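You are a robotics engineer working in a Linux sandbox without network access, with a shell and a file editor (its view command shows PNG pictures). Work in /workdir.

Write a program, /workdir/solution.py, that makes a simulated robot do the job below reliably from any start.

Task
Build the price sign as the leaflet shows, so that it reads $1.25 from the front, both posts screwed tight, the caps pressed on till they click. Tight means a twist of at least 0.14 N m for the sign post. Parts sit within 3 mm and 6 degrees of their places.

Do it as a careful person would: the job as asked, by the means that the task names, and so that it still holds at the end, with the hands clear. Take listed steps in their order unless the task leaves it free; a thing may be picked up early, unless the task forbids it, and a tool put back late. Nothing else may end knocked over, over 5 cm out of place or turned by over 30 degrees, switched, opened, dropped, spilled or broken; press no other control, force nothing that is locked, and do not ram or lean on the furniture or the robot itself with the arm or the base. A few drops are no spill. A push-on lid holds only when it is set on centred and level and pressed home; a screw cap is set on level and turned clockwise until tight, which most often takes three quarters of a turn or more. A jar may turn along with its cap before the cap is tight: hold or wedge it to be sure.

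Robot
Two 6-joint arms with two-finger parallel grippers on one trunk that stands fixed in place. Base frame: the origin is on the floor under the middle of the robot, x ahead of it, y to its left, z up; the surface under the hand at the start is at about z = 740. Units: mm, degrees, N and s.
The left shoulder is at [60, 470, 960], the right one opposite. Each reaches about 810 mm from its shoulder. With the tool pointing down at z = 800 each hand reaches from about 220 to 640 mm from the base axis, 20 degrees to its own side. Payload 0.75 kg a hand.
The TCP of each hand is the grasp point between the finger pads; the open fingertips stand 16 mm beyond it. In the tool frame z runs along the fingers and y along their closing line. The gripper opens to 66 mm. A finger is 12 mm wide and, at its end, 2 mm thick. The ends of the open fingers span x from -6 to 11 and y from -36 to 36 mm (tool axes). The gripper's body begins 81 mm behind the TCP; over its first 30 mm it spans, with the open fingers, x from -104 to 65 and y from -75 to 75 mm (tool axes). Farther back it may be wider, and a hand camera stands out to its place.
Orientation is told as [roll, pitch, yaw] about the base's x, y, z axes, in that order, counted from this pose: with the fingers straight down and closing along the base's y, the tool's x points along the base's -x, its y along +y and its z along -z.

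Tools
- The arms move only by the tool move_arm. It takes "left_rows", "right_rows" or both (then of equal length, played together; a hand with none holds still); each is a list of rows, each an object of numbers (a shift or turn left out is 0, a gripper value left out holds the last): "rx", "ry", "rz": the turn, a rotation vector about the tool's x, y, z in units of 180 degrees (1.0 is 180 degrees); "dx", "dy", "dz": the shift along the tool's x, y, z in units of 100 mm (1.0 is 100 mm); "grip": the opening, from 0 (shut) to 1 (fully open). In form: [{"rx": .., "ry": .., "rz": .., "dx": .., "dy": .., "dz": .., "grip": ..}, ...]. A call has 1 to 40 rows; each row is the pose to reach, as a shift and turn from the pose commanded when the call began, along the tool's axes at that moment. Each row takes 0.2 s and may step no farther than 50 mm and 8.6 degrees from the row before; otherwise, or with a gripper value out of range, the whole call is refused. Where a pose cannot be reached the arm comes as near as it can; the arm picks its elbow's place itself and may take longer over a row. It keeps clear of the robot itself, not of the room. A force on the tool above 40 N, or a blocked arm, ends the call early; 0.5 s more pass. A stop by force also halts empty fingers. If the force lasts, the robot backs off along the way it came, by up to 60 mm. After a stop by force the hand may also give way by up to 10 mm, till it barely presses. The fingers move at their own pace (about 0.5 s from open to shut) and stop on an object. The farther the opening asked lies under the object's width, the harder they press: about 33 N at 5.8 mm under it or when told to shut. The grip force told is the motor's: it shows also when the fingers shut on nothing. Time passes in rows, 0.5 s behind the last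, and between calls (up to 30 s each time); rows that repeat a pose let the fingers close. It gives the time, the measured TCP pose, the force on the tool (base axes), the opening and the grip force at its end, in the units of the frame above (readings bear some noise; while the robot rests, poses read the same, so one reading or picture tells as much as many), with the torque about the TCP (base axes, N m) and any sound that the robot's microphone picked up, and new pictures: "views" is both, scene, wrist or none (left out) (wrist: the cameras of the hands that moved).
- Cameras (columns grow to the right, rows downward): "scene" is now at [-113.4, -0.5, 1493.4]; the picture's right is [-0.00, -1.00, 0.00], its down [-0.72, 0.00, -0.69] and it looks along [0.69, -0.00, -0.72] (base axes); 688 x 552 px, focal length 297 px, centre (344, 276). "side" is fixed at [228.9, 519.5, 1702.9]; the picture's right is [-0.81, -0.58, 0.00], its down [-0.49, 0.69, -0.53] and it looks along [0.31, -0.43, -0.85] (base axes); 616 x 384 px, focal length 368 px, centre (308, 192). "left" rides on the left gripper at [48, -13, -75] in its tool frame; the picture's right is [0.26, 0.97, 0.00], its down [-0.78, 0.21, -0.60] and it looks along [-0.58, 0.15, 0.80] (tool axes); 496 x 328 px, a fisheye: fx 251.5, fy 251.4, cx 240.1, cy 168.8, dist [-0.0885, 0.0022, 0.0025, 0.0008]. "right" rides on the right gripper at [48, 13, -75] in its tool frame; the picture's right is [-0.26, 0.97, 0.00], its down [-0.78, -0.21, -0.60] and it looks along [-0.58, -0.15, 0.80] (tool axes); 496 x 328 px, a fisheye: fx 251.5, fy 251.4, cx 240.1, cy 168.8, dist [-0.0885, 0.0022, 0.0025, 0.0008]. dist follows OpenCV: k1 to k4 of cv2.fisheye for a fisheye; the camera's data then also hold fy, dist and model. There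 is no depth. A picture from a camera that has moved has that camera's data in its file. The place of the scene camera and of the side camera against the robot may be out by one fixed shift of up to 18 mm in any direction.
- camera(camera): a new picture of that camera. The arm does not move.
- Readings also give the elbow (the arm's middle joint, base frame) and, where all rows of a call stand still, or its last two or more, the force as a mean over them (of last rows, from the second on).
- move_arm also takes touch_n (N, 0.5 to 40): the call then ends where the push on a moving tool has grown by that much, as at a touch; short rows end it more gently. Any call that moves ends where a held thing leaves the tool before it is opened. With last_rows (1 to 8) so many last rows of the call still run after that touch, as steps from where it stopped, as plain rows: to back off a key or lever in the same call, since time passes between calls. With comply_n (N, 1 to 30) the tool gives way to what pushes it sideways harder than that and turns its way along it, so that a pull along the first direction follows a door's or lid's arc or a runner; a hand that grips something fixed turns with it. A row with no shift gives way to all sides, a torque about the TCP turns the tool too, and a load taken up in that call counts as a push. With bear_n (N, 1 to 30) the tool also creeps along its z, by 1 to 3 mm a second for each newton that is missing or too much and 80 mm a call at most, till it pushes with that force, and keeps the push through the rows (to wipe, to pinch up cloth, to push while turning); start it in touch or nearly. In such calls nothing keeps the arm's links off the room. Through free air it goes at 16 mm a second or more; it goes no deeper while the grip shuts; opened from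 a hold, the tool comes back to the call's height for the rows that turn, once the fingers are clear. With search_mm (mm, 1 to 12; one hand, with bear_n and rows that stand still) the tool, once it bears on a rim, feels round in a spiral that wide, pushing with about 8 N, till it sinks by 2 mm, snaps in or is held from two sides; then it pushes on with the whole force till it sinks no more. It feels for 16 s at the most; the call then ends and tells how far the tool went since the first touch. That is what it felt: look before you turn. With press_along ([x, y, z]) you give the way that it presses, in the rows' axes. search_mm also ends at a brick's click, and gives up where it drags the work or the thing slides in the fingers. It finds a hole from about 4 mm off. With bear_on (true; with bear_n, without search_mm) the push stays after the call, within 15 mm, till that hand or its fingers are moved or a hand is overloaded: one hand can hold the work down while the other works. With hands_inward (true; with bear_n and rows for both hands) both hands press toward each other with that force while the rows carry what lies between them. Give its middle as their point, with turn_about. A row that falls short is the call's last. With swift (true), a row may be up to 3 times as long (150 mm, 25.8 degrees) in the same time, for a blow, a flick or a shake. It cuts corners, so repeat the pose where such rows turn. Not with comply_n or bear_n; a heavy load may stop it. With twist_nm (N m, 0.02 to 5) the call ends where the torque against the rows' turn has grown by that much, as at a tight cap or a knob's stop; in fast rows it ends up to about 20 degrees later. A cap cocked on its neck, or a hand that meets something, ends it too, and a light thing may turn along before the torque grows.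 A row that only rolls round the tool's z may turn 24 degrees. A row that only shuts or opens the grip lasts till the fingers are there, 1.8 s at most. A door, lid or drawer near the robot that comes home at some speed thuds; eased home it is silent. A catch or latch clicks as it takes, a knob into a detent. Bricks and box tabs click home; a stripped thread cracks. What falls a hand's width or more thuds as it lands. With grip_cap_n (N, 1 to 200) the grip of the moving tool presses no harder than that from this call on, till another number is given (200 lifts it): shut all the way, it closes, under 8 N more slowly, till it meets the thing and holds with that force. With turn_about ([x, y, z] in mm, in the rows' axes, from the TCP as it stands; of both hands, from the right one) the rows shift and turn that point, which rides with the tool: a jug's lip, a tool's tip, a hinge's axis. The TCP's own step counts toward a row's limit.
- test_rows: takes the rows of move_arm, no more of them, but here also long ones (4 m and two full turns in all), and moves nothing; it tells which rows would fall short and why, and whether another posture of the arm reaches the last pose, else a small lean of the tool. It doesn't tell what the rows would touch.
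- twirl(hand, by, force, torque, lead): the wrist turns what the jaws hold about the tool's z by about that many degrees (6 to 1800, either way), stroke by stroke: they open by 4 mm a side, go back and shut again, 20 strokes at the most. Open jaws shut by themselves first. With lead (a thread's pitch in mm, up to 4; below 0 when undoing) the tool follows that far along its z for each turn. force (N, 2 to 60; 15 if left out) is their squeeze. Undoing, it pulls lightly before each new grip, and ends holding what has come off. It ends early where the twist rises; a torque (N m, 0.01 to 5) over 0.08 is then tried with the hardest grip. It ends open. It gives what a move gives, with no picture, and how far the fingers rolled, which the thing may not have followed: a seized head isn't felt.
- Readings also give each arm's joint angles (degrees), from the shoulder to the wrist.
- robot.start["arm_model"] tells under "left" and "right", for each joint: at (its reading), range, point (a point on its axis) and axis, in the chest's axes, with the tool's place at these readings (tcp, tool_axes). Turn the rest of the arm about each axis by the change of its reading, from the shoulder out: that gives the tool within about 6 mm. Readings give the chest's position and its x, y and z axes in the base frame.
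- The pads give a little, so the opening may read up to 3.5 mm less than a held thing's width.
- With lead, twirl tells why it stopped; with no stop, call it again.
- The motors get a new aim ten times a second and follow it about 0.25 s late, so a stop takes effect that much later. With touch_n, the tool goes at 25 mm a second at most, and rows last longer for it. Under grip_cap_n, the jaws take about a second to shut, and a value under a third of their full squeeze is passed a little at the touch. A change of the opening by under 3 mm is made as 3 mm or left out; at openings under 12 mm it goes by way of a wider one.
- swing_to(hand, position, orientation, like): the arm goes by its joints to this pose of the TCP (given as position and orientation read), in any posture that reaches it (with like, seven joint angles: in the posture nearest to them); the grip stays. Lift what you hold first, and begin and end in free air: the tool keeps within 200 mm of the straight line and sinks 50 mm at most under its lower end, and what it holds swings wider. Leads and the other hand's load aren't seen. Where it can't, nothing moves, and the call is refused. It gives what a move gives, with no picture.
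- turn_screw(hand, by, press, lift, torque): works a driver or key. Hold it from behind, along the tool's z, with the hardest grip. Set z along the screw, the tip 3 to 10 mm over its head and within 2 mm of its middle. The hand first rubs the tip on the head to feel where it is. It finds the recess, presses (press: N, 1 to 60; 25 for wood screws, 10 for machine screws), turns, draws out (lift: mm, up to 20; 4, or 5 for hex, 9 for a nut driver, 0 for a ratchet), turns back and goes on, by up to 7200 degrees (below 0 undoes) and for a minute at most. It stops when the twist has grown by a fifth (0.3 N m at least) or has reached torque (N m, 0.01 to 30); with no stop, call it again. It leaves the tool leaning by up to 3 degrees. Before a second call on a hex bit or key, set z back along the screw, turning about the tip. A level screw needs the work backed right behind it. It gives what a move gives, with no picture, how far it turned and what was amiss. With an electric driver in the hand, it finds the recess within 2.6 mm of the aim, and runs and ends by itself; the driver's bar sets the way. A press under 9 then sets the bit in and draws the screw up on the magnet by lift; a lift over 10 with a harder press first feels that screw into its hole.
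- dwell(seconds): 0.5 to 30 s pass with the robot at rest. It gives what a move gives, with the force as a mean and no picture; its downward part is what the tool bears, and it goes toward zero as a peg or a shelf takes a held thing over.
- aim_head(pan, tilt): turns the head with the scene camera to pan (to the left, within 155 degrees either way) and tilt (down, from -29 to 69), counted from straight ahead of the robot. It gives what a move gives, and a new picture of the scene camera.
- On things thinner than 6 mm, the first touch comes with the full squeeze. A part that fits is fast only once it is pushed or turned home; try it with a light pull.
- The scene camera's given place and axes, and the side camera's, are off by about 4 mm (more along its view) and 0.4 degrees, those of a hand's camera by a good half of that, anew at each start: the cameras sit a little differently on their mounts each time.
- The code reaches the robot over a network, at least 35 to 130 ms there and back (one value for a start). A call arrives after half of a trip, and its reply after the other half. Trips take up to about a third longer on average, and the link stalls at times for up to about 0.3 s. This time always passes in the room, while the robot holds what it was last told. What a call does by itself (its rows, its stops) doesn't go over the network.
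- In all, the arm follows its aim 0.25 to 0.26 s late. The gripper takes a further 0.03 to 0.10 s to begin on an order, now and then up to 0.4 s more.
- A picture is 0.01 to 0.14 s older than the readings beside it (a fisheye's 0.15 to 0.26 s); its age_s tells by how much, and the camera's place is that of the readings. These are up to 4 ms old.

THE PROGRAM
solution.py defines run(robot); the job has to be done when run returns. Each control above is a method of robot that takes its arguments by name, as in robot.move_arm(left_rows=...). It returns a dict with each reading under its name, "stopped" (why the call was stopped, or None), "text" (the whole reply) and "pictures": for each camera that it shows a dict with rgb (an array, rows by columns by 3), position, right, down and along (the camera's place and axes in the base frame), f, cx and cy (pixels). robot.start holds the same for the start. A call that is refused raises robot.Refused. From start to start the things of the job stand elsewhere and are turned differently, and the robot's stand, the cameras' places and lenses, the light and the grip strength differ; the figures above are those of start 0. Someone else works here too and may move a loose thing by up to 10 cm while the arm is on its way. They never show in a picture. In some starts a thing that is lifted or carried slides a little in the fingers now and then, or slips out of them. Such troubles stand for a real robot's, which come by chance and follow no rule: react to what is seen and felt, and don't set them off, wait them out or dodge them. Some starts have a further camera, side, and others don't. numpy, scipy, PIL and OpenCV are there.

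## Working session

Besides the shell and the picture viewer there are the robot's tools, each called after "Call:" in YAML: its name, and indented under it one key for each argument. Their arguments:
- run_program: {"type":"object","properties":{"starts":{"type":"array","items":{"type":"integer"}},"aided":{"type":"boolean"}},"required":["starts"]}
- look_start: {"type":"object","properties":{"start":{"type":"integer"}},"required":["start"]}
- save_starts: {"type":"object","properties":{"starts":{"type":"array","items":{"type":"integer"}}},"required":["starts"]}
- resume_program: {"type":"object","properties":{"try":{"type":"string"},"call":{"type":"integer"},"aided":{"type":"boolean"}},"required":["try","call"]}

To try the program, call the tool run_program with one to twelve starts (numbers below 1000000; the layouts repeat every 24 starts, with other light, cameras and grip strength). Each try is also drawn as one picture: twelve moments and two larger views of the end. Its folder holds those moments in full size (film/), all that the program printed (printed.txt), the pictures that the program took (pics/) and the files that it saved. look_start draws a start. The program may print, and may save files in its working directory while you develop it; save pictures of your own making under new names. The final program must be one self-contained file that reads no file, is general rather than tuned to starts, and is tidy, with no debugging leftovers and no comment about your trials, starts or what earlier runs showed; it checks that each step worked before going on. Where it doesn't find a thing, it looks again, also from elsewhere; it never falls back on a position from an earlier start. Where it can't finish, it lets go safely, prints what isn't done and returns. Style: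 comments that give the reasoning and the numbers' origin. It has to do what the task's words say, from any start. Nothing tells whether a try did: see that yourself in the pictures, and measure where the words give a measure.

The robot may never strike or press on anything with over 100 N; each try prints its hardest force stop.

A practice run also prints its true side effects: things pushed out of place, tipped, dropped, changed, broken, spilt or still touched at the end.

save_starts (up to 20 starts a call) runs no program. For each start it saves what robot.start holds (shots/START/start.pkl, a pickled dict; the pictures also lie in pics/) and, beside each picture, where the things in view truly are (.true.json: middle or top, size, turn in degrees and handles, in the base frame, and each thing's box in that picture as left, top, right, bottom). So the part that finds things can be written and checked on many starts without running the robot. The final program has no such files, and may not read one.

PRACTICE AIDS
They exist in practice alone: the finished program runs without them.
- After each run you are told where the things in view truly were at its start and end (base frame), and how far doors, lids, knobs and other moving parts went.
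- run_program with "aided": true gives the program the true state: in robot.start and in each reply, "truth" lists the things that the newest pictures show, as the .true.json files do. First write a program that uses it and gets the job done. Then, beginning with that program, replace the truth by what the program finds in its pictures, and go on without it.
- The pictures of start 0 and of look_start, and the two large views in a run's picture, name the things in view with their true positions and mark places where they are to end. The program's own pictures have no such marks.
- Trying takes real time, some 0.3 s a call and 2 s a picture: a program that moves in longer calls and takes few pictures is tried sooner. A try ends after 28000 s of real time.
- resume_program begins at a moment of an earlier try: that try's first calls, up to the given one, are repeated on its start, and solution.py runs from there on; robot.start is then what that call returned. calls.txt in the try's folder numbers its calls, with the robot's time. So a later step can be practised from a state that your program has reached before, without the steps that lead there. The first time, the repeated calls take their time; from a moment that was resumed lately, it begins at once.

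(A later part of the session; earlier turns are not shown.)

```bash
cd /workdir; cat src/g_arm.py src/h_room.py
```

```text
# ---------------------------------------------------------------------------
# The arms: where they truly are, and how to bring them somewhere.
# ---------------------------------------------------------------------------

# How far an arm is off its readings, from fitting pictures in many postures: joint offsets, their
# change with the angle (sine, cosine), the gears' play, the arm's foot, and the tool's seat.
PLAY = np.array([0.04, 0.04, 0.04, 0.22, 0.08, 0.26])
ARM_SIGMAS = np.r_[0.7, 0.7, 0.8, 1.5, 1.4, 1.6, np.full(12, 0.2), PLAY, sigmas(4.5, 0.2), sigmas(0.5, 0.2)]
# A moving joint trails its command by this many degrees (friction).
FRICTION = np.array([0.13, 0.80, 0.40, 0.10, 0.20, 0.16])
# Degrees that each joint gives for a N m, from pulling at a heavy thing.
SOFTNESS = np.array([0.8, 0.25, 0.27, 2.0, 1.3, 6.0])
# The joints' ranges, less a reserve; the elbow and the wrist are kept off their straight postures.
LOWEST = np.array([-150.0, -95.0, 26.0, -168.0, 18.0, -168.0])
HIGHEST = np.array([150.0, 67.0, 168.0, 168.0, 120.0, 168.0])


class Stuck(Exception):
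    """A step did not work; the caller looks again and retries."""


def sag(hand, q):
    """What the command must differ from q to bear the arm's weight; fitted to moves in free air."""
    J = jacobian(hand, q)
    down = -forward(hand, q)[2, :3]
    levers = down @ (J[:3] + np.radians(np.cross(J[3:].T, -110 * UP)).T) * 57.3  # of the hand's middle, mm
    return np.array([0, -0.004, -0.0015, -0.012, -0.007, 0]) * levers + (0, 0.77, 0, 0, 0, 0)


def give(hand, q, force):
    """What the command must differ from q for the tool to push with a force (base axes)."""
    return SOFTNESS * ((force @ forward(hand, q)[:3, :3]) @ jacobian(hand, q)[:3]) * 0.0573


class Arm:
    def __init__(self, hand):
        self.hand = hand
        self.errors = np.zeros(len(ARM_SIGMAS))
        self.q = self.command = self.opening = self.slots = self.camera = None
        self.lags = np.array([-FRICTION, FRICTION])  # the command's lead going down and up, learnt as it moves
        self.held = self.hold = None  # the part in the fingers and the grip on it

    def unstrained(self, q):
        """The command that holds a posture with no friction taken up."""
        return forward(self.hand, q + sag(self.hand, q) + self.lags.mean(0))

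    def bent(self, q):
        e, a = self.errors, np.radians(q)
        return q + e[:6] + e[6:12] * np.sin(a) + e[12:18] * np.cos(a) + e[18:24]

    def pose_at(self, q):
        foot = pose(SHOULDER[self.hand])
        return (foot @ nudge(self.errors[24:30]) @ inverse(foot) @ forward(self.hand, self.bent(q))
                @ nudge(self.errors[30:]))

    def refresh(self):
        self.pose = self.pose_at(self.q)

    def slope(self, size):
        J, a = jacobian(self.hand, self.bent(self.q)), np.radians(self.q)
        rows = np.zeros((6, size))
        rows[:, self.slots] = np.c_[J, J * np.sin(a), J * np.cos(a), J,
                                    transfer(shifted(self.pose, -SHOULDER[self.hand])), np.eye(6)]
        return rows

    def correct(self, step):
        self.errors = self.errors + step
        self.refresh()

    def aim(self, T, rounds=2):
        """The joint readings at which the tool is truly at T, or None if that is out of reach."""
        read = T
        for _ in range(rounds):
            q = joints(self.hand, read)
            if q is None:
                return None
            read = read @ inverse(self.pose_at(q)) @ T
        return joints(self.hand, read)

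    def solids(self, q=None, opening=None):
        q = self.q if q is None else q
        upper, fore, _ = links(self.hand, q)
        return (hand_solids(self.hand, self.pose_at(q), self.opening if opening is None else opening)
                + [(FOREARM_SOLID, fore), (UPPER_ARM_SOLID, upper)])


def reserve(q):
    """Degrees left to the nearest joint limit; below 0 if the posture is not to be used."""
    return -1.0 if q is None else float(np.minimum(q - LOWEST, HIGHEST - q).min())


def row_of(start, T):
    return dict(zip(("dx", "dy", "dz", "rx", "ry", "rz"), (gap(start, T) / sigmas(100.0, 180.0)).tolist()))


class Rig:
    """The robot's controls, with the arms' state kept up to date."""

    def __init__(self, robot):
        self.robot, self.belief, self.sounds = robot, Belief(), []
        self.arms = {hand: Arm(hand) for hand in HANDS}
        self.left, self.right = self.arms.values()
        for arm in self.arms.values():
            self.belief.add(arm, ARM_SIGMAS)
            arm.camera = self.belief.add(Body("camera", MOUNT[arm.hand], arm), sigmas((1.6, 1.3, 2.8), 0.25))
        self.read(robot.start)

    def other(self, arm):
        return self.arms[OTHER[arm.hand]]

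    def read(self, reply):
        self.reply = reply
        self.sounds += [sound for sound in ("click", "thud", "crack") if sound in reply.get("text", "")]
        for arm in self.arms.values():
            q = joints(arm.hand, read_pose(reply, arm.hand))
            told = np.delete(reply[arm.hand + "_joint angles"], 2)
            if q is None or np.abs(q - told).max() > 3:
                q = told
            if arm.q is not None:
                # A joint that has moved may have crossed its play.
                kept = np.exp(-np.maximum(np.abs(q - arm.q) - 0.1, 0) / 1.0)
                slots = slice(arm.slots.start + 18, arm.slots.start + 24)
                self.belief.rewrite(slots, np.eye(len(self.belief.spread))[slots] * kept[:, None],
                                    PLAY * np.sqrt(1 - kept ** 2))
                arm.errors[18:24] *= kept
                # What the model of the errors leaves out grows with the way that the joints go.
                index = arm.slots.start + np.arange(6)
                self.belief.spread[index, index] += 0.012 ** 2 * np.minimum(np.abs(q - arm.q), 60)
            arm.q, arm.opening = q, reply[arm.hand + "_grip_width"]
            arm.refresh()
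        return reply

    def call(self, name, **arguments):
        return self.read(getattr(self.robot, name)(**arguments))

    def swing(self, arm, q):
        """A move by the joints through free air; after it the commanded pose is known."""
        arm.command = T = arm.unstrained(q)
        self.call("swing_to", hand=arm.hand, position=T[:3, 3].tolist(), like=np.insert(q, 2, 0).tolist(),
                  orientation=Rotation.from_matrix(T[:3, :3] @ DOWN).as_euler("xyz", degrees=True).tolist())

    def play(self, arm, commands, opening=None, **options):
        """Sends commanded poses as rows. Gives why the call stopped, or None."""
        for first in range(0, len(commands), 40):
            part = commands[first:first + 40]
            rows = [row_of(arm.command, T) for T in part]
            if opening is not None:
                rows[0]["grip"] = float(np.clip(opening / FULL_OPENING, 0, 1))
            reply = self.call("move_arm", **{arm.hand + "_rows": rows}, **options)
            arm.command = part[-1]
            if reply["stopped"]:
                self.anchor(arm)
                return reply["stopped"]
        return None

    def anchor(self, arm):
        """After a stop the commanded pose is only roughly the measured one; a swing on the spot fixes it."""
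        measured = read_pose(self.reply, arm.hand)
        try:
            self.swing(arm, arm.q)
        except self.robot.Refused:
            arm.command = measured

    def follow(self, arm, path, speed, opening=None, push=None, free=True, **options):
        """Goes along joint postures at about speed mm/s, easing in and out. The command leads each joint
        by its sag and by its friction in the direction it moves, so that the arm arrives where asked.
        push is a force that the tool is to exert on the way; only free moves teach about the friction."""
        hand, path = arm.hand, np.array([arm.q, *path])
        poses = [forward(hand, q) for q in path]
        steps = np.array([gap(A, B) for A, B in zip(poses, poses[1:])])
        # In rows of 0.2 s; a degree counts as 5 mm, which keeps the turns within the rows' limit.
        rows = np.r_[0, np.cumsum(np.maximum(length(steps[:, :3]), 5 * length(steps[:, 3:])) + 1e-6)] / (0.2 * speed)
        count = int(np.ceil(rows[-1] + min(rows[-1], 2.0)))
        ease = np.minimum(np.arange(count) + 1, np.arange(count, 0, -1)).clip(max=3)
        way = np.array([np.interp(np.cumsum(ease) / ease.sum() * rows[-1], rows, column) for column in path.T]).T
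        commanded = joints(hand, arm.command)
        lead = arm.lags.mean(0) if commanded is None else np.clip(commanded - arm.q - sag(hand, arm.q), *arm.lags)
        at, heading, commands = arm.q.copy(), np.zeros(6), []
        for q in way:
            # Starting a joint scatters it by 0.12 degrees, so for less it is left alone.
            moves = (np.abs(q - at) > 0.12) | (np.sign(q - at) * heading > 0)
            heading, at = np.where(moves, np.sign(q - at), heading), np.where(moves, q, at)
            lead = np.where(moves, np.where(heading > 0, arm.lags[1], arm.lags[0]), lead)
            commands.append(forward(hand, at + sag(hand, at) + lead + (0 if push is None else give(hand, at, push))))
        stopped = self.play(arm, in_steps(arm.command, commands), opening, **options)
        miss = (at - arm.q) * np.abs(heading)
        if free and not stopped and np.abs(miss).max() < 2.0:
            # Half of a miss is the scatter of single moves; a quarter holds for the other direction too.
            arm.lags = arm.lags + miss * np.where([heading < 0, heading > 0], 0.5, 0.25)
            half = np.clip(np.diff(arm.lags, axis=0) / 2, 0.5 * FRICTION, 2 * FRICTION)
            arm.lags = np.clip(arm.lags.mean(0), -2.5, 2.5) + half * [[-1], [1]]
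        return stopped

    def line(self, arm, goal, start=None, step=12.0):
        """Postures along the straight way to a true tool pose, or None if one is out of reach."""
        start = arm.pose if start is None else start
        way = gap(start, goal)
        count = int(max(length(way[:3]), 3 * length(way[3:])) / step) + 1
        path = [arm.aim(between(start, goal, (i + 1) / count)) for i in range(count)]
        return None if any(reserve(q) < -6 or q is None for q in path) else path

    def slide(self, arm, goal, speed=60.0, opening=None, **options):
        path = self.line(arm, goal)
        if path is None:
            raise Stuck("a straight move is out of reach")
        return self.follow(arm, path, speed, opening, **options)

    def relax(self, arm):
        """Takes the strain off the arm, so that it does not spring when it lets go."""
        self.play(arm, in_steps(arm.command, [arm.unstrained(arm.q)]))

    def grip(self, arm, opening, **options):
        return self.play(arm, [arm.command] * 2, opening, **options)


def in_steps(start, commands):
    """The same commands, with rows put in between where a step would be too long for one."""
    rows = []
    for T in commands:
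        way = gap(start, T)
        count = int(max(length(way[:3]) / 48, length(way[3:]) / 8.3)) + 1
        rows += [between(start, T, (i + 1) / count) for i in range(count)]
        start = T
    return rows


# ---------------------------------------------------------------------------
# The room: what is in the way, free paths, and looking.
# ---------------------------------------------------------------------------

# The robot's own deck, the wall on the left, and the leaflets that lean back behind the kit.
FIXTURES = [(Shape().block((-400, 185), (-700, 700), (600, 835), 60), pose()),
            (Shape().block((-400, 1100), (725, 800), (600, 1600), 200), pose()),
            (Shape().solid([(x, y, z) for x, z in ((748, TABLE), (1000, TABLE), (880, 1015), (1000, 1015))
                            for y in (-280, 400)], 60), pose())]
NEIGHBOUR_KIT = Shape().block((270, 1000), (-330, 330), (0, 150), 60)  # in the tile rack's frame
POST_SURROUND = Shape().pillar(0, 0, 40, 0, POST_TOP + 10)
REST = {hand: joints(hand, pose((265, -ROLL_SIGN[hand] * 430, 1040), tool_axes())) for hand in HANDS}


class Room(Rig):
    def __init__(self, robot):
        super().__init__(robot)
        self.bodies = []

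    def add(self, kind, place, sigma, parent=None):
        self.bodies.append(self.belief.add(Body(kind, place, parent), sigma))
        return self.bodies[-1]

    def all(self, *kinds):
        return [body for body in self.bodies if body.kind in kinds]

    def obstacles(self, arm, skip=(), wary=False, other_arm=True):
        """What the arm must not touch. Wary, it gives the standing posts, which tip easily, a wide berth."""
        found = FIXTURES + [(NEIGHBOUR_KIT, rack.pose) for rack in self.all("rack")]
        for body in self.bodies:
            if body not in skip and not body.rides_on(arm) and (other_arm or not body.rides_on(self.other(arm))):
                loose_post = wary and body.kind == "post" and body.parent is None
                found.append((POST_SURROUND if loose_post else body.shape, body.pose))
        return found + self.other(arm).solids() if other_arm else found

    def room(self, arm, q, obstacles, far, opening=None, load=True):
        """The clearance of the arm, and of what it holds, in a posture."""
        solids = arm.solids(q, opening)
        if load and arm.held is not None:
            solids.append((arm.held.shape, arm.pose_at(q) @ arm.held.place))
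        return clearance(solids, obstacles, min(far, above_table(solids)))

    def free(self, arm, path, obstacles, margin, ends):
        """Whether a path of postures keeps the margin; over its ends it may be as tight as they are."""
        tools = [forward(arm.hand, q) for q in path]
        travel = np.cumsum([length((B - A)[:2, 3]) + 2 * length(gap(A, B)[3:]) for A, B in zip(tools[:1] + tools, tools)])
        needed = np.minimum(margin, np.minimum(ends[0] + 0.1 * travel, ends[1] + 0.1 * (travel[-1] - travel)) - 2)
        order = sorted(range(len(path)), key=lambda i: i % 4)
        return all(self.room(arm, path[i], obstacles, margin) >= needed[i] for i in order)

    def route(self, arm, goal, wary):
        """Postures from here to the goal, by way of postures that lift the hand as little as will do."""
        obstacles, margin = self.obstacles(arm, wary=wary), 35 if wary else 14
        ends = [self.room(arm, q, obstacles, margin) for q in (arm.q, goal)]
        if wary and min(ends) < 0:
            obstacles = self.obstacles(arm)
            ends = [self.room(arm, q, obstacles, margin) for q in (arm.q, goal)]
        lifts = (0, 40, 80, 130, 190, 260)
        starts, goals = ({lift: raised(arm.hand, q, lift) for lift in lifts} for q in (arm.q, goal))
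        for first, second in sorted(itertools.product(lifts, lifts), key=sum):
            if starts[first] is not None and goals[second] is not None:
                path = joint_line(arm.hand, [arm.q, starts[first], goals[second], goal])
                if self.free(arm, path, obstacles, margin, ends):
                    return path[1:]
        return None

    def travel(self, arm, goal, opening=None, onward=0.0):
        """Goes to a posture or a true tool pose by a free path. The other arm gives way, also for
        the stretch that the tool is to go onward from there."""
        q = arm.aim(goal) if np.ndim(goal) == 2 else goal
        if reserve(q) < -6 or q is None:
            raise Stuck("a pose is out of the %s arm's reach" % arm.hand)
        self.make_room(arm, [q, joints(arm.hand, forward(arm.hand, q) @ pose((0, 0, onward)))])
        path = self.route(arm, q, True)
        if path is None:
            self.withdraw(self.other(arm))
            path = self.route(arm, q, True) or self.route(arm, q, False)
        if path is None:
            raise Stuck("no free path for the %s arm" % arm.hand)
        stopped = self.follow(arm, path, 150 if arm.held else 200, opening)
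        if stopped:
            raise Stuck("the %s arm was stopped: %s" % (arm.hand, stopped))

    def make_room(self, arm, postures):
        other = self.other(arm)
        if any(clearance(arm.solids(q, FULL_OPENING), other.solids(), 40) < 40 for q in postures if q is not None):
            self.withdraw(other)

    def withdraw(self, arm):
        if np.abs(arm.q - REST[arm.hand]).max() < 5:
            return
        path = self.route(arm, REST[arm.hand], True) or self.route(arm, REST[arm.hand], False)
        if path is None or self.follow(arm, path, 200):
            raise Stuck("the %s arm could not withdraw" % arm.hand)

    def picture(self, arm):
        view = View(self.robot.camera(camera=arm.hand)["pictures"][arm.hand])
        mask_fingers(view, arm.camera.place, arm.opening)
        return view

    def riders(self, body):
        return [other for other in self.bodies if other.parent is body]

    def hiders(self, camera, body, filled=False):
        found = [(other.shape, other.pose) for other in self.bodies
                 if not (other is body or other.missing or filled and other.parent is body)]
        for arm in self.arms.values():
            if arm is not camera.parent:
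                found += [solid for solid in arm.solids() if solid[0] is not LENS_SOLID]
        return found + FIXTURES[:1]

    def slack(self, body):
        """How far a body may have been displaced unnoticed, as a covariance."""
        if isinstance(body.parent, Arm):  # flat pads let it slide and turn in their plane
            return spread_about(inverse(body.place), sigmas((3, 0.5, 3), (1, 6, 1)))
        if body.parent is None:
            return on_table(body, 6.0, 3.0)
        return np.diag(sigmas((1.5, 1.0, 2.0), 2.0) ** 2)

    def study(self, view, camera):
        """Fits all that a picture shows. Gives the matches."""
        back, matches = inverse(camera.pose), {}
        near = [body for body in self.bodies if not body.missing and length((back @ body.pose)[:3, 3]) < NEAR]
        # Large, clear things first: once they have placed the camera, small ones are not mistaken.
        near.sort(key=lambda body: FITTING_ORDER.index(body.kind))
        for first_round in (True, False):
            for body in list(near):
                hiders = self.hiders(camera, body)
                match = self.belief.match(view, camera, body, hiders)
                if match and match.reach > 10 and len(self.riders(body)) == len(CONTENTS.get(body.kind, ())) > 0:
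                    match = self.belief.match(view, camera, body, self.hiders(camera, body, True), shape=FILLED[body.kind])
                if match is None:
                    if not first_round or matches:
                        near.remove(body)
                    continue
                if first_round and (match.share < 0.7 or match.reach > 10 and len(match.outline.pixels) < 70):
                    continue
                if match.share < 0.68:
                    wider = self.belief.match(view, camera, body, hiders, self.slack(body))
                    if wider and wider.share > max(0.7, match.share + 0.15) and len(wider.outline.pixels) > 30:
                        match = wider
                if match.share >= (SEEN if match.reach <= 10 else 0.6):
                    self.belief.accept(match, camera, body)
                matches[body] = match
                near.remove(body)
        return matches

    def calibrate_camera(self, arm):
        """The open fingers show how the camera sits on the hand."""
        view = View(self.robot.camera(camera=arm.hand)["pictures"][arm.hand])
        fingers = Shape()
        fingers.edges = np.vstack([FINGER_OUTLINE[side].edges + np.eye(14)[1] * side * arm.opening / 2
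                                   for side in (-1, 1)])
        hand = self.belief.add(Body("fingers", pose(), arm), np.zeros(6))
        match = self.belief.match(view, arm.camera, hand, [], shape=fingers)
        if match and match.share > SEEN:
            self.belief.accept(match, arm.camera, hand)


NEAR = 480.0  # farther things are too small in a picture to be measured
SEEN = 0.45  # the share of a thing's outline that has to be found; clutter gives up to about 0.35


def on_table(body, shift, angle):
    """The covariance of a thing that may have slid and turned on the table by so many mm and degrees."""
    upright = body.place[2, 2] > 0.9
    tilt, angle = 0.05 if upright else 2.0, 0.0 if upright and body.kind in ROUND else angle
    return spread_about(pose(R=body.place[:3, :3].T), sigmas((shift, shift, 0.1 if upright else 1.0), (tilt, tilt, angle)))


FITTING_ORDER = ["base", "rack", "stand", "header card", "tile rail", "grooved rail", "foot card", "tile",
                 "point tile", "cap", "post"]


def above_table(solids):
    return min(np.min(shape.skin @ T[2, :3]) + T[2, 3] for shape, T in solids) - TABLE


def raised(hand, q, by):
    """The posture with the tool so much higher, and drawn in as far as the arm's reach requires."""
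    T = forward(hand, q)
    inward = unit((SHOULDER[hand] - T[:3, 3] + T[:3, 2] * WRIST_TO_TCP) * (1, 1, 0))
    for share in (0, 0.25, 0.5, 1):
        lifted = joints(hand, shifted(T, by * (UP + share * inward))) if by else q
        if lifted is not None and reserve(lifted) >= min(0, reserve(q)) and np.abs(lifted - q).max() < 100:
            return lifted
    return None


def joint_line(hand, corners):
    path = [corners[0]]
    for a, b in zip(corners, corners[1:]):
        span = np.abs(b - a) @ (9, 9, 7, 2.5, 3.5, 1.8)  # about how many mm the hand's far points move
        if span > 1e-6:
            path += list(np.linspace(a, b, int(span / 22) + 2)[1:])
    return path if len(path) > 1 else path * 2
```

```bash
cd /workdir; cat src/rec.py mk.py exlib.py; cat mock.py; cat dev.py
```

```text
# ---- development only ----
import pickle, zlib, time, traceback, os, base64, sys
np.set_printoptions(precision=2, suppress=True, linewidth=220)
LOG = open('log.txt', 'w')
def log(*a):
    print(*a, file=LOG); LOG.flush()
class Recorder:
    def __init__(s, robot, n=0):
        s._r = robot; s.start = robot.start; s.Refused = robot.Refused; s.log = [('start', {}, robot.start)]; s.n = n; s.clock = 0; s.truth = {}
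    def __getattr__(s, name):
        f = getattr(s._r, name)
        def g(**kw):
            s.n += 1
            r = f(**kw); s.log.append((name, kw, r)); s.clock = r.get('clock', s.clock)
            opts = {k: v for k, v in kw.items() if not k.endswith('_rows') and k not in ('like', 'position', 'orientation', 'seconds', 'camera')}
            if r.get('stopped') or (opts and name not in ('swing_to', 'aim_head')):
                known = ('clock', 'left_', 'right_', 'chest', 'head pan', 'truth')
                h = kw.get('hand', 'left' if 'left_rows' in kw else 'right')
                log(f'  #{s.n} t={s.clock} {name} {opts} -> p{r.get(h + "_position")} o{r.get(h + "_orientation")} F{r.get(h + "_contact_force")} T{r.get(h + "_torque")} w{r.get(h + "_grip_width")} |', ' / '.join(l for l in r['text'].split('\n') if not l.startswith(known))[:600])
            elif 'sound' in r.get('text', '') or 'heard' in r.get('text', ''):
                log(f'  #{s.n} SOUND', [l for l in r['text'].split('\n') if 'sound' in l or 'heard' in l])
            return r
        return g
    def note(s, tag, data): s.log.append(('note', tag, data))
    def save(s):
        open('log.pkz', 'wb').write(zlib.compress(pickle.dumps(s.log), 1))
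def dev_draw(view, outlines, scale=2, gamma=0.7):
    im = (255 * (view.rgb[..., ::-1] / 255) ** gamma).astype(np.uint8)
    im = cv2.resize(im, None, fx=scale, fy=scale, interpolation=cv2.INTER_CUBIC)
    for o, good in outlines:
        if not len(o.pixels): continue
        ok = (o.weights * (np.abs(o.offsets) < 1.0)).max(1) > 0.15
        for p, g in zip(o.pixels, ok):
            cv2.circle(im, tuple(np.round(((p + .5) * scale - .5) * 16).astype(int)), 11, ((0, 255, 0) if g else (255, 0, 255)) if good else (255, 255, 0), -1, cv2.LINE_AA, 4)
    return im[::-1, ::-1] if view.dist is not None else im
def dev_state(job):
    return dict(arms={h: (a.q.copy(), a.opening, a.pose.copy(), a.camera.pose.copy()) for h, a in job.arms.items()}, bodies=[(b.kind, b.pose.copy(), b.lost) for b in job.bodies])
def dev_patch():
    fit0, study0 = Belief.fit, Room.study
    DR = []
    def fit(self, view, camera, body, *a, **k):
        self.outline = None; self.surprise = 0; before = inverse(camera.pose) @ body.pose
        share = fit0(self, view, camera, body, *a, **k)
        if share is not None: DR.append((body, share, self.outline, self.surprise, length(gap(before, inverse(camera.pose) @ body.pose)[:3])))
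        return share
    def study(self, view, camera, *a, **k):
        DR.clear(); t = time.process_time(); out = study0(self, view, camera, *a, **k); r = self.robot
        name = getattr(camera.parent, 'hand', 'scene'); n = getattr(view, 'n', r.n)
        log(f'  look #{n} {name} {time.process_time() - t:.1f}s:', ', '.join(f'{b.kind} {s:.2f}/{len(o.pixels)} s{u:.1f} d{d:.1f}' for b, s, o, u, d in DR))
        os.makedirs('dbg', exist_ok=True); cv2.imwrite(f'dbg/{n:04d}_{name}.jpg', dev_draw(view, [(o, s >= 0.45) for b, s, o, u, d in DR]))
        r.note('look', (n, name, dev_state(self)))
        return out
    picture0 = Room.picture
    def picture(self, arm):
        v = picture0(self, arm); v.n = self.robot.n; return v
    Belief.fit, Room.study, Room.picture = fit, study, picture
def dev_dump(job, tag):
    r = job.robot; job.robot = None; reply = job.reply; job.reply = {k: v for k, v in reply.items() if k != 'pictures'}
    shapes = [b.shape for b in job.bodies]; job.belief.outline = None
    for b in job.bodies: b.shape = None
    import io
    class P(pickle.Pickler):
        def reducer_override(self, o):
            if type(o).__name__ in ('Body', 'Arm', 'Belief') : return (dict, (), None, None, iter([('__class__', type(o).__name__)] + list(o.__dict__.items())))
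            return NotImplemented
    f = io.BytesIO(); P(f).dump(dict(job.__dict__)); os.makedirs('ck', exist_ok=True)
    open(f'ck/{r.n:04d}_{tag.replace(" ", "_")}.pkl', 'wb').write(f.getvalue())
    for b, s in zip(job.bodies, shapes): b.shape = s
    job.robot, job.reply = r, reply; log(f'== checkpoint {tag} at call {r.n} t={r.clock}')
def dev_load(cls, robot, blob):
    seen = {}
    def build(o):
        if id(o) in seen: return seen[id(o)]
        if isinstance(o, dict) and '__class__' in o:
            new = seen[id(o)] = object.__new__(globals()[o['__class__']])
            new.__dict__.update({k: build(v) for k, v in o.items() if k != '__class__'})
            if o['__class__'] == 'Body': new.shape = SHAPES.get(new.kind)
            return new
        if isinstance(o, dict): return {build(k): build(v) for k, v in o.items()}
        if isinstance(o, (list, tuple, set)): return type(o)(build(v) for v in o)
        return o
    raw = pickle.loads(blob); job = object.__new__(cls); job.__dict__.update(build(raw)); job.robot = robot
    return job
RESUME = None
# mk.py script.py [checkpoint.pkl]: development solution.py
import sys, base64, zlib
from dev import source
s = source() + open('/workdir/src/rec.py').read()
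if len(sys.argv) > 2:
    s += "RESUME = (%d, zlib.decompress(base64.b64decode(%r)))\n" % (int(sys.argv[2].split('/')[-1][:4]), base64.b64encode(zlib.compress(open(sys.argv[2], 'rb').read())))
s += open(sys.argv[1]).read()
open('/workdir/solution.py', 'w').write(s); compile(s, 'solution.py', 'exec'); print(len(s))
KINDS = {'sign base': 'base', 'sign post': 'post', 'post cap': 'cap', 'tile rail': 'tile rail', 'grooved rail': 'grooved rail'}
def ex_init(r):
    R = JOB(r); rng = np.random.default_rng(1)
    for a in R.arms.values(): R.swing(a, REST[a.hand])
    for a in R.arms.values(): R.calibrate_camera(a)
    r.aim_head(pan=0, tilt=48); tr = r.camera(camera='scene')['truth']
    for t in tr:
        x, y, _ = t['centre']; n = t['name']
        if n in KINDS: R.add(KINDS[n], standing(x + rng.normal() * 3, y + rng.normal() * 3, t['yaw']), sigmas((5, 5, 0), (0, 0, 2 if n[-1] in 'el' else 0)))
        if n == 'five tile':
            rack = R.add('rack', standing(588, y - 78, -90), sigmas((5, 5, 0), (0, 0, 1)))
            for (p, w), sign in zip(RACK_PLACES.items(), '53$.271'): R.add('tile' if w > 30 else 'point tile', pose(p), sigmas((.4, .3, .2), (1, .4, .5)), rack).sign = sign
        if n == 'red header card':
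            st = R.add('stand', standing(638, y, -90), sigmas((5, 5, 0), (0, 0, 1)))
            R.add('header card', pose((0, 22, 5)), sigmas((2, 2, 1), (1.5, .4, .5)), st); R.add('foot card', pose((0, -22, 5)), sigmas((2, 2, 1), (1.5, .4, .5)), st)
    return R
def show(R, tag=''):
    log(tag, '; '.join(f'{b.kind} {b.pose[:3, 3].round(1)} {yaw_of(b.pose):.1f}' for b in R.bodies if b.kind in ('base', 'post', 'cap', 'tile rail', 'grooved rail')))
def werr(A, B): return np.r_[B[:3, 3] - A[:3, 3], turn_of(B[:3, :3] @ A[:3, :3].T)]
def servo(R, arm, goal, tol=0.6, tries=5):
    for i in range(tries):
        e = werr(goal(), arm.pose); log('    servo', e)
        if length(e[:2]) < tol and abs(e[2]) < 2 and length(e[3:]) < 0.6: return
        R.slide(arm, goal(), 40)
    log('    servo end', werr(goal(), arm.pose))
def ex_take(R, arm, body, grip, wide, back=45, lift=30, axis=None):
    goal = lambda: body.pose @ grip
    pre = lambda: goal() @ pose((0, 0, -back))
    R.travel(arm, pre(), opening=66); R.look(arm); R.slide(arm, pre(), 60); R.look(arm)
    R.slide(arm, goal(), 50, opening=wide); servo(R, arm, goal, 0.8, 3)
    R.grip(arm, 0); log('  gripped', arm.opening, R.reply[arm.hand + '_grasp_force'])
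    R.belief.attach(body, arm, sigmas(0.8, 1.0)); arm.held = body
    R.slide(arm, shifted(arm.pose, UP * lift), 50); R.look(arm); log('  in hand', gap(inverse(grip), body.place), np.sqrt(np.diag(R.belief.doubt(body, arm))))
def main(body):
    def run(robot):
        dev_patch(); r = Recorder(robot, RESUME[0] if RESUME else 0); R = None
        try:
            R = dev_load(JOB, r, RESUME[1]) if RESUME else ex_init(r)
            body(R, r)
        except Exception: log(traceback.format_exc())
        r.save()
    return run
def tr(r, cam='right', names=('sign post', 'sign base')):
    t = r.camera(camera=cam)['truth']; log('   TRUTH', [(x['name'], x['centre'], x['yaw'], x['tilt']) for x in t if x['name'] in names and x['centre'][0] < 450])
def roll(R, arm, by, step=20, **kw):
    n = int(np.ceil(abs(by) / step)); C = arm.command; q0 = arm.q[5]
    s = R.play(arm, [C @ pose(R=rot_z(by * (i + 1) / n)) for i in range(n)], **kw)
    log('   rolled %.1f %.1f' % (q0, arm.q[5]), arm.pose[:3, 3], 'lag %.2f' % gap(forward(arm.hand, arm.q), arm.command)[5], 'T', R.reply[arm.hand + '_torque'], 'w', arm.opening, s is not None); return s

def trace(cls, name, before=None, after=None):
    f = getattr(cls, name)
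    def g(self, *a, **k):
        if before: log(f'>{name} #{self.robot.n} t={self.robot.clock}', before(self, *a, **k))
        out = f(self, *a, **k)
        if after: log(f'<{name} #{self.robot.n} t={self.robot.clock}', after(self, out, *a, **k))
        return out
    setattr(cls, name, g)
def truth_of(R, part):
    ts = R.reply.get('truth') or []
    c = carry(part.pose, (part.shape.low + part.shape.high) / 2); ts = [t for t in ts if length(np.array(t['centre']) - c) < 25]
    return (c.round(1), [(t['name'], t['centre'], t['yaw'], t['tilt']) for t in ts])
def traces():
    trace(Siting, 'pull', lambda R, b, st, sp: (int(sp[0, 0]), st[0], st[-1], len(st)), lambda R, o, b, st, sp: (o, state_of(b)))
    trace(Siting, 'stud_grip', None, lambda R, o, b, pl, sp: (o[0], o[1] and o[1].hand, o[2] and (o[2].yaw, o[2].pitch), 'to', pl[o[0]][:2, 3], yaw_of(pl[o[0]])))
    trace(Handling, 'lay', lambda R, p, near, s: (p.kind, near[:3, 3], round(yaw_of(near), 1)))
    trace(Handling, 'take', lambda R, a, p, g: (a.hand, p.kind, g.point, g.yaw, g.pitch), lambda R, o, a, p, g: (a.opening, gap(pose(), p.place @ g.place)))
    trace(Building, 'roll', None, lambda R, o, a, to, **k: (round(to), a.q[5].round(1), 'lag %.2f' % o, a.pose[:3, 3], a.opening))
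    trace(Fitting, 'watch', None, lambda R, o, w, t, p: (R.other(w).pose[:3, 3] - p, R.other(w).pose[:3, 2]))
    trace(Fitting, 'inspect', None, lambda R, o, p, s, *e: (p.kind, o, np.sqrt(np.diag(R.belief.doubt(p, s.parent))), truth_of(R, p)))
    e0 = Fitting.enter
    def enter(self, arm, seat, rim, depth, *a):
        self.dev_seat = seat; log(f'>enter #{self.robot.n} t={self.robot.clock}', arm.held.kind, rim, depth)
        try: return e0(self, arm, seat, rim, depth, *a)
        finally: self.dev_seat = None
    Fitting.enter = enter
    def state(R, o, a, *x, **k):
        s = getattr(R, 'dev_seat', None)
        return (s.miss(a.held), np.sqrt(np.diag(R.belief.doubt(a.held, s.parent)))[:3], R.reply[a.hand + '_contact_force'])
    for name, cls in (('slide', Rig), ('check_hold', Handling)):
        def wrap_it(f, name):
            def g(self, *a, **k):
                out = f(self, *a, **k)
                if getattr(self, 'dev_seat', None): log(f'     {name} #{self.robot.n}', *state(self, out, *a, **k))
                return out
            return g
        setattr(cls, name, wrap_it(getattr(cls, name), name))
def tile_of(R, sign): return next(t for t in R.bodies if getattr(t, 'sign', 0) == sign)
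def stage(R, name, f):
    done = R.__dict__.setdefault('dev_done', [])
    if name not in done: f(); done.append(name); dev_dump(R, name)
# offline kinematic mock: python mock.py 'code using R' layouts...
from dev import *; exec(source()); from lay import things; import traceback
KINDS = {'sign base': 'base', 'sign post': 'post', 'post cap': 'cap', 'tile rail': 'tile rail', 'grooved rail': 'grooved rail'}
class Mock:
    class Refused(Exception): pass
    def __init__(s):
        s.cmd={h:forward(h,REST[h]+sag(h,REST[h])) for h in HANDS}; s.q={h:REST[h].copy() for h in HANDS}; s.w={h:66. for h in HANDS}; s.clock=0; s.n=0; s.strain={h:0 for h in HANDS}; s.start=s.reply()
    def reply(s):
        r=dict(clock=s.clock,stopped=None,text='',pictures={})
        for h in HANDS:
            T=forward(h,s.q[h]); r[h+'_position']=T[:3,3]; r[h+'_orientation']=Rotation.from_matrix(T[:3,:3]@DOWN).as_euler('xyz',degrees=True); r[h+'_joint angles']=np.insert(s.q[h],2,0); r[h+'_grip_width']=s.w[h]; r[h+'_contact_force']=np.zeros(3); r[h+'_torque']=np.zeros(3)
        return r
    def move_arm(s,**k):
        s.n+=1
        for h in HANDS:
            rows=k.get(h+'_rows')
            if rows:
                assert len(rows)<=40; prev=pose(); s.clock+=.2*len(rows)+.6
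                for w in rows:
                    T=nudge(np.array([w[k] for k in("dx","dy","dz","rx","ry","rz")])*sigmas(100.,180.)); g=gap(prev,T); prev=T
                    assert length(g[:3])<=50 and (length(g[3:])<=8.6 or length(g[:5])<.01 and abs(g[5])<=24),g
                    if 'grip' in w: s.w[h]=w['grip']*66
                s.cmd[h]=s.cmd[h]@T
        return s.reply()
    def dwell(s,seconds): s.n+=1; s.clock+=seconds+.4; return s.reply()
def patch():
    f0=Rig.follow
    def follow(self,arm,path,*a,**k):
        assert all(q is not None for q in path)
        self.robot.q[arm.hand]=np.array(path[-1]); out=f0(self,arm,path,*a,**k)
        if k.get('push') is not None and abs(k['push'][2])>10: self.sounds.append('click')
        return 'torque' if 'twist_nm' in k else out
    Rig.follow=follow
    def look(self,*arms): self.call('dwell',seconds=.5); return {b:1. for b in self.bodies}
    Finding.look=look
    def clasp(self,arm,grip,what): self.grip(arm,grip.width); V and print('   %s takes %s yaw %d pitch %d at %s t=%d'%(arm.hand,what,grip.yaw,grip.pitch,grip.point,self.robot.clock)); LOG.append(what[:2]+what[-1]+':'+arm.hand[0]+str(grip.pitch)+('/%d'%gap(grip.place,grip.approach)[3].round() if 'card' in what else ''))
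    Handling.clasp=clasp
    r0=Building.roll
    def roll(self,arm,to,**k):
        r0(self,arm,to,**k); self.robot.q[arm.hand][5]=to; self.read(self.robot.reply()); return 'torque' if k else None
    Building.roll=roll
V=False; LOG=[]
def world(s,cls,seed=0):
    R=cls(Mock()); rng=np.random.default_rng(seed+s)
    for a in R.arms.values():
        a.command=R.robot.cmd[a.hand]
        if seed: a.errors[:]=rng.normal(size=len(ARM_SIGMAS))*ARM_SIGMAS; a.refresh()
    for t in things(s):
        x,y,_=t['centre']; n=t['name']
        if n in KINDS: R.add(KINDS[n],standing(x,y,t['yaw']),np.zeros(6))
        if n=='five tile':
            rack=R.add('rack',standing(588,y-78,-90),np.zeros(6))
            for (k,p),sign in zip(CONTENTS['rack'],'53$.271'): R.tiles[sign]=R.add(k,pose(p),np.zeros(6),rack)
        if n=='red header card':
            st=R.add('stand',standing(638,y,-90),np.zeros(6)); R.add('header card',pose((0,22,4.5)),np.zeros(6),st); R.add('foot card',pose((0,-22,4.5)),np.zeros(6),st)
    for b in R.bodies: b.checked=True
    R.base=R.all('base')[0]
    return R
if __name__=='__main__':
    patch(); V='-v' in sys.argv; cls=Job if 'Job' in globals() else Building; seed=int(next((a[2:] for a in sys.argv if a.startswith('-s')),0))
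    for s in [int(a) for a in sys.argv[1:] if a[0]!='-'] or range(24):
        R=world(s,cls,seed); t=time.process_time(); LOG.clear(); err=''
        try:
            for name,step in list(R.steps())[1:]: step()
            R.finish()
        except Stuck as e: err='STUCK '+name+': '+str(e)+' '+' '.join(f.name for f in traceback.extract_tb(e.__traceback__)[2:])
        print(s,'cpu %.0f'%(time.process_time()-t),'t=%d'%R.robot.clock,' '.join(LOG),err,flush=True)
import pickle, zlib, glob, sys, json, time
import numpy as np
np.set_printoptions(precision=2, suppress=True, linewidth=200)
def source(upto='zz'):
    return ''.join(open(f).read() for f in sorted(glob.glob('/workdir/src/[a-z]_*.py')) if f.split('/')[-1] < upto)
def loadlog(d):
    return pickle.loads(zlib.decompress(open(d + '/log.pkz', 'rb').read()))
def draw(view, outlines, scale=2, gamma=0.7, crop=None):
    import cv2
    im = (255 * (view.rgb[..., ::-1] / 255) ** gamma).astype(np.uint8)
    im[~view.usable] = (im[~view.usable] * 0.6 + np.array([40, 0, 40])).astype(np.uint8)
    im = cv2.resize(im, None, fx=scale, fy=scale, interpolation=cv2.INTER_CUBIC)
    for o in outlines:
        ok = (o.weights * (np.abs(o.offsets) < 1.0)).max(1) > 0.15 if hasattr(o, 'weights') and len(o.pixels) else np.ones(len(o.pixels), bool)
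        for p, g in zip(o.pixels, ok):
            cv2.circle(im, tuple(np.round(((p + .5) * scale - .5) * 16).astype(int)), 12, (0, 255, 0) if g else (255, 0, 255), -1, cv2.LINE_AA, 4)
    if crop is not None:
        x, y, w, h = crop; im = im[int(y * scale):int((y + h) * scale), int(x * scale):int((x + w) * scale)]
    return im
def sheet(ims, cols, out='/workdir/v/a.png'):
    import cv2
    H = max(i.shape[0] for i in ims); W = max(i.shape[1] for i in ims)
    ims = [cv2.copyMakeBorder(i, 0, H - i.shape[0], 0, W - i.shape[1], 0) for i in ims]
    while len(ims) % cols: ims.append(np.zeros_like(ims[0]))
    cv2.imwrite(out, np.vstack([np.hstack(ims[i:i + cols]) for i in range(0, len(ims), cols)]))
def scatter(x, y, xl=None, yl=None, c=None, title='', W=260, H=300, line=False):
    import cv2
    x, y = np.asarray(x, float), np.asarray(y, float); xl = xl or (x.min(), x.max() + 1e-9); yl = yl or (y.min(), y.max() + 1e-9)
    im = np.full((H, W, 3), 255, np.uint8); P = lambda a, b: (int((a - xl[0]) / (xl[1] - xl[0]) * (W - 1)), int((yl[1] - b) / (yl[1] - yl[0]) * (H - 1)))
    def ticks(l): st = 10 ** np.floor(np.log10((l[1] - l[0]) / 2)); st *= 1 if (l[1] - l[0]) / st < 9 else 2 if (l[1] - l[0]) / st < 15 else 5; return np.arange(np.ceil(l[0] / st), l[1] / st) * st
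    for t in ticks(xl): cv2.line(im, P(t, yl[0]), P(t, yl[1]), (225,) * 3 if abs(t) > 1e-9 else (150,) * 3); cv2.putText(im, '%g' % t, (P(t, 0)[0] + 1, H - 3), 0, .33, (0, 0, 0))
    for t in ticks(yl): cv2.line(im, P(xl[0], t), P(xl[1], t), (225,) * 3 if abs(t) > 1e-9 else (150,) * 3); cv2.putText(im, '%g' % t, (2, P(0, t)[1] - 1), 0, .33, (0, 0, 0))
    c = np.zeros(len(x)) if c is None else np.asarray(c, float); c = cv2.applyColorMap((255 * (c - c.min()) / (np.ptp(c) + 1e-9)).astype(np.uint8)[None], cv2.COLORMAP_JET)[0]
    for a, b, k in zip(x, y, c): cv2.circle(im, P(a, b), 2, tuple(int(v) for v in k), -1)
    if line: cv2.polylines(im, [np.array([P(a, b) for a, b in zip(x, y)])], False, (0, 0, 0))
    cv2.putText(im, title, (30, 12), 0, .4, (0, 0, 0)); cv2.rectangle(im, (0, 0), (W - 1, H - 1), (0, 0, 0)); return im
```

```bash
cd /workdir; cat src/f_belief.py src/e_parts.py src/d_hand.py
```

```text
# ---------------------------------------------------------------------------
# The belief: one Kalman filter over the arms' errors, the cameras' mounts and all parts' places.
# Every picture corrects them together, so a held part is known well against its target even
# though the arm itself is millimetres and degrees from where it reads.
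# ---------------------------------------------------------------------------

def transfer(T):
    """The matrix that turns a small shift and turn of a frame into that of a frame at T in it."""
    R, arm = T[:3, :3].T, np.radians(np.cross(np.eye(3), T[:3, 3]).T)
    return np.block([[R, R @ arm], [np.zeros((3, 3)), R]])


def sigmas(shift, angle):
    return np.r_[np.broadcast_to(shift, 3), np.broadcast_to(angle, 3)]


def spread_about(frame, sigma):
    """The covariance, in a body's axes, of shifts and turns of so many mm and degrees about a frame in it."""
    A = transfer(inverse(frame))
    return A @ np.diag(np.square(sigma)) @ A.T


# A fit of a body to a picture: the share of its outline that lies on edges, how many pixels were searched,
# how far it moved for that, and its covariances against the camera.
Match = collections.namedtuple("Match", "share outline reach moved prior after slack")


class Body:
    """A rigid thing whose place counts from its parent: another body, an arm, or the room (None)."""

    def __init__(self, kind, place, parent=None):
        self.kind, self.place, self.parent = kind, place, parent
        self.shape = SHAPES.get(kind)
        self.slots = None
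        self.lost = self.checked = False

    @property
    def pose(self):
        return self.place if self.parent is None else self.parent.pose @ self.place

    @property
    def missing(self):
        return self.lost or isinstance(self.parent, Body) and self.parent.missing

    def slope(self, size):
        """How its pose, in its own axes, changes with the filter's state."""
        J = np.zeros((6, size)) if self.parent is None else transfer(self.place) @ self.parent.slope(size)
        J[:, self.slots] += np.eye(6)
        return J

    def correct(self, step):
        self.place = self.place @ nudge(step)

    def rides_on(self, other):
        return self is other or self.parent is other or isinstance(self.parent, Body) and self.parent.rides_on(other)


class Belief:
    def __init__(self):
        self.frames = []
        self.spread = np.zeros((0, 0))

    def add(self, frame, sigma):
        n = len(self.spread)
        frame.slots = slice(n, n + len(sigma))
        self.spread = np.pad(self.spread, (0, len(sigma)))
        self.spread[frame.slots, frame.slots] = np.diag(np.square(sigma))
        self.frames.append(frame)
        return frame

    def slope(self, body, base=None):
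        """How the body's pose against base changes with the state."""
        J = body.slope(len(self.spread))
        if base is not None:
            J = J - transfer(inverse(base.pose) @ body.pose) @ base.slope(len(self.spread))
        return J

    def doubt(self, body, base=None):
        J = self.slope(body, base)
        return J @ self.spread @ J.T

    def correct(self, step):
        for frame in self.frames:
            frame.correct(step[frame.slots])

    def rewrite(self, slots, rows, sigma):
        """The states in slots become rows @ state, with fresh noise."""
        F = np.eye(len(self.spread))
        F[slots] = rows
        self.spread = F @ self.spread @ F.T
        self.spread[slots, slots] += np.diag(np.square(sigma))

    def loosen(self, body, spread):
        self.spread[body.slots, body.slots] += spread

    def attach(self, body, parent, sigma=np.zeros(6)):
        """Hands the body to another parent where it is."""
        rows = self.slope(body, parent)
        body.place, body.parent = body.pose if parent is None else inverse(parent.pose) @ body.pose, parent
        self.rewrite(body.slots, rows, sigma)

    def put(self, body, parent, place, sigma):
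        """Forgets where the body was: it is at place on parent."""
        body.place, body.parent, body.lost = place, parent, False
        self.rewrite(body.slots, 0.0, sigma)

    def match(self, view, camera, body, hiders, slack=0.0, shape=None):
        """Fits a body's edges to a picture, allowing for the further covariance slack.
        Gives None if too little of it is in view."""
        shape, back = shape or body.shape, inverse(camera.pose)
        place = start = back @ body.pose
        hiders = [(solid, back @ where) for solid, where in hiders]
        outline = Outline(view, shape, place, hiders)
        if len(outline.pixels) < 14:
            return None
        # The shapes are good to about 0.1 mm, which no number of pictures improves.
        prior = self.doubt(body, camera) + slack + np.diag(sigmas(0.1, 0.08) ** 2)
        wander = np.sqrt(np.sum(outline.slope @ prior * outline.slope, 1))
        widest = int(np.clip(3 * np.percentile(wander, 90) + 2, 4, 60))
        for reach in [widest] * (1 + (widest > 16)) + [10] * (widest > 10) + [4, 3]:
            moved = gap(start, place)
            outline = Outline(view, shape, place, hiders).search(reach)
            if len(outline.pixels) < 10:
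                return None
            data = outline.slope, outline.offsets, outline.weights
            first = best_start(*data, -moved, prior, EDGE_NOISE) if reach > 4 else np.zeros(6)
            step, after, _ = settle(*data, -moved, prior, first, (2, 1.4, 1, 0.8, 0.8), EDGE_NOISE)
            place = place @ nudge(step)
        outline, moved = Outline(view, shape, place, hiders).search(3), gap(start, place)
        believable = moved @ np.linalg.solve(prior, moved) < 7 ** 2
        return Match(outline.found() * believable, outline, widest, moved, prior, after, slack)

    def accept(self, match, camera, body):
        self.loosen(body, match.slack)
        gain = self.spread @ self.slope(body, camera).T @ np.linalg.inv(match.prior)
        self.spread -= gain @ (match.prior - match.after) @ gain.T
        self.spread = (self.spread + self.spread.T) / 2
        self.correct(gain @ match.moved)


# ---------------------------------------------------------------------------
# The kit, measured from close pictures. A part's origin is the middle of its underside;
# x runs to the right of someone who reads the sign, y to its back, z up.
# ---------------------------------------------------------------------------

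BASE_TOP = 15.0
STUD_X, STUD_Y, STUD_TOP = 112.0, 7.5, 30.0
FOOT_SLOT_Y = -32.5
POST_FOOT, POST_SHOULDER, POST_TOP = 40.0, 114.0, 146.0
RAIL_HEIGHT = {"tile rail": 20.0, "grooved rail": 22.0}
TILE_HEIGHT, TILE_THICK = 72.0, 6.0
SLOT_X = (-74.0, -33.0, 0.0, 33.0, 74.0)
PRICE = "$1.25"
ROUND = ("post", "cap")
# What stands in the two holders: the tiles in their rack, of which one slot is narrow, and the cards in their stand.
CONTENTS = {"rack": [("point tile" if x == 78 else "tile", (x, 0, 4)) for x in (-78, -26, 26, 78)]
            + [("tile", (x, 65, 36)) for x in (-52, 0, 52)],
            "stand": [("header card", (0, 22, 4.5)), ("foot card", (0, -22, 4.5))]}


def base_shape():
    shape = Shape().box((-131.7, -47.2, 0), (131.7, 47.2, BASE_TOP - 0.4), BLUE)  # less its rounded edges
    shape.slot(0, FOOT_SLOT_Y, BASE_TOP, 42.5, 6.3, BLUE)
    for x in (-STUD_X, STUD_X):
        shape.drum(x, STUD_Y, 3.6, BASE_TOP, STUD_TOP - 1, CHROME)
    return shape


def rail_shape(height, bore, slots):
    shape = Shape().box((-98, -10.95, 0), (98, 10.95, height - 0.3), DARK)
    for side in (-1, 1):
        shape.drum(side * STUD_X, 0, 12, 0, height, DARK).rim(side * STUD_X, 0, height, bore, 1, DARK, True)
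        shape.block((side * 90, side * 108), (-8, 8), (0, height + 0.3))
    for x, long, wide in slots:
        shape.slot(x, 0, height, long, wide, DARK)
    return shape


def tile_shape(wide):
    return Shape().box((-wide / 2, -TILE_THICK / 2, 0), (wide / 2, TILE_THICK / 2, TILE_HEIGHT), YELLOW)


def cap_shape():
    dome = [(10 * np.cos(a), 12 + 10 * np.sin(a)) for a in np.radians(np.arange(0, 91, 7.5))]
    shape = Shape()
    shape.lathe(0, 0, [(10, z) for z in (1.5, 4, 6.5, 9)] + dome, RED)
    shape.rim(0, 0, 0, 10, -1, RED)
    return shape.pillar(0, 0, 10, 0, 12).pillar(0, 0, 7, 12, 19)


def card_shape(top, tabs, tab_wide, tab_high, stuff):
    """top is the outline from the lower right corner round to the lower left one."""
    outline = list(top)
    shape = Shape().solid([(x, y, z) for x, z in top for y in (-2, 2)])
    for x in tabs:
        left, right = x - tab_wide / 2, x + tab_wide / 2
        outline += [(left, tab_high), (left, 0), (right, 0), (right, tab_high)]
        shape.block((left, right), (-2, 2), (0, tab_high))
    return shape.plate(outline, 4, stuff)


def mirrored(half):
    return list(half) + [(-x, z) for x, z in half[::-1] if x]


SHAPES = {
    "base": base_shape(),
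    "post": Shape().drum(0, 0, 13, 0, POST_FOOT, CHROME).drum(0, 0, 6.5, POST_FOOT, POST_SHOULDER, CHROME)
    .drum(0, 0, 3.95, POST_SHOULDER, POST_TOP, CHROME),
    "tile rail": rail_shape(RAIL_HEIGHT["tile rail"], 7.2, [(x, 37 if x else 21, 8.2) for x in SLOT_X]),
    "grooved rail": rail_shape(RAIL_HEIGHT["grooved rail"], 4.65, [(x, 31, 6.0) for x in (-49, 49)]),
    "tile": tile_shape(36),
    "point tile": tile_shape(20),
    "cap": cap_shape(),
    "header card": card_shape(mirrored([(95, 11)] + [(x, 81 - 14 * (x / 95) ** 2) for x in (95, 76, 57, 38, 19, 0)]),
                              (-50, 50), 31.5, 11, RED),
    "foot card": card_shape(mirrored([(42.2, 11), (45, 13.8), (45, 42.2), (42.2, 45)]), (0,), 41, 11, WHITE),
    "rack": Shape().box((-110, -17.7, 0), (110, 17.7, 17.2), SLATE).box((-110, 47.3, 0), (110, 82.7, 49), SLATE),
    "stand": Shape().box((-85.4, -37, 0), (85.4, 37, 14.7), SLATE),
}


def filled(holder):
    shape = Shape().join(SHAPES[holder], (0, 0, 0))
    for kind, at in CONTENTS[holder]:
        shape.join(SHAPES[kind], at)
    return shape


FILLED = {holder: filled(holder) for holder in CONTENTS}


# ---------------------------------------------------------------------------
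# The gripper. A finger's points are (x, distance from its pad, z) in the tool's frame,
# triangulated from the hand cameras' pictures at several openings.
# ---------------------------------------------------------------------------

MOUNT = {"left": pose((48.0, -13.0, -75.0), rot_z(75.15) @ rot_x(-36.64)),
         "right": pose((48.0, 13.0, -75.0), rot_z(104.85) @ rot_x(-36.64))}
FULL_OPENING = 66.0
# Straight stretches of a finger's outline: from, to, outward direction.
FINGER_LINES = (((9.22, 3.52, 13.99), (17.89, 21.85, -28.78), (0.5, 0.7, 0.5)),
                ((9.57, 0.11, 16.99), (-0.41, 0.0, 16.71), (0.0, -1.0, 0.5)),
                ((-0.95, 0.0, 17.12), (-13.9, 3.59, -18.5), (-0.5, -1.0, 0.0)),
                ((-15.59, 4.06, -23.38), (-24.9, 6.68, -49.33), (-0.5, -1.0, 0.0)))
FINGER_BLADE = ((9.6, 0, 17), (-0.6, 0, 17), (9, 2.3, 17), (-0.6, 2.3, 17), (20, 26, -38), (-20, 26, -38),
                (21, 4, -40), (-33, 8, -72), (21, 6, -72), (21, 27, -72), (-33, 27, -72))
FINGER_KNUCKLE = [(20 + 9.5 * np.cos(a), y, -51 + 9.5 * np.sin(a)) for a in np.arange(10) * np.pi / 5 for y in (5, 26)]


def finger_shape(side):
    shape, mirror = Shape(), np.array([1.0, side, 1.0])
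    for a, b, out in FINGER_LINES:
        to_eye = unit(MOUNT["left"][:3, 3] * (1, 0, 1) - a)
        shape.line(a * mirror, b * mirror, (0.3 * unit(out) + to_eye) * mirror, (0.3 * unit(out) - to_eye) * mirror,
                   DARK)
    return shape


FINGER_OUTLINE = {side: finger_shape(side) for side in (-1, 1)}
FINGER_SOLID = {side: Shape().solid(np.array(FINGER_BLADE) * (1, side, 1), 8).solid(
    np.array(FINGER_KNUCKLE) * (1, side, 1), 12) for side in (-1, 1)}
# Behind the fingers: their bar, the motor, the bracket that stands out, and the wrist.
PALM_SOLID = (Shape().block((-25, 22), (-75, 75), (-111, -80), 12).block((-40, 20), (-20, 20), (-140, -85), 20)
              .block((-107, -40), (-26, 26), (-133, -92), 14).block((-32, 32), (-32, 32), (-228, -140), 20))
LENS_SOLID = Shape().block((-17, 17), (-17, 17), (-20, 8), 12)
UPPER_ARM_SOLID = Shape().block((-35, 35), (-45, 45), (-30, 330), 30).block((0, 90), (-50, 50), (265, 335), 30)
FOREARM_SOLID = Shape().block((-28, 28), (-36, 36), (0, FOREARM + 20), 20)


def finger_solids(tool, opening):
    return [(FINGER_SOLID[side], tool @ pose((0, side * opening / 2, 0))) for side in (-1, 1)]


def hand_solids(hand, tool, opening):
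    return finger_solids(tool, opening) + [(PALM_SOLID, tool), (LENS_SOLID, tool @ pose(MOUNT[hand][:3, 3]))]


def mask_fingers(view, mount, opening):
    """Takes the camera's own fingers, with a margin of about 3 pixels, out of the usable picture."""
    rows, columns = np.mgrid[0:view.height:2, 0:view.width:2]
    far = view.rays(np.c_[columns.ravel(), rows.ravel()] + 0.5) * 500
    hidden = np.zeros(len(far), bool)
    for shape, place in finger_solids(inverse(mount), opening):
        back = inverse(place)
        hidden |= shape.hides(back[:3, 3], carry(back, far), 0.3)
    hidden = cv2.dilate(hidden.reshape(rows.shape).astype(np.uint8), np.ones((3, 3), np.uint8))
    view.usable &= np.kron(hidden, np.ones((2, 2), np.uint8))[:view.height, :view.width] == 0
```

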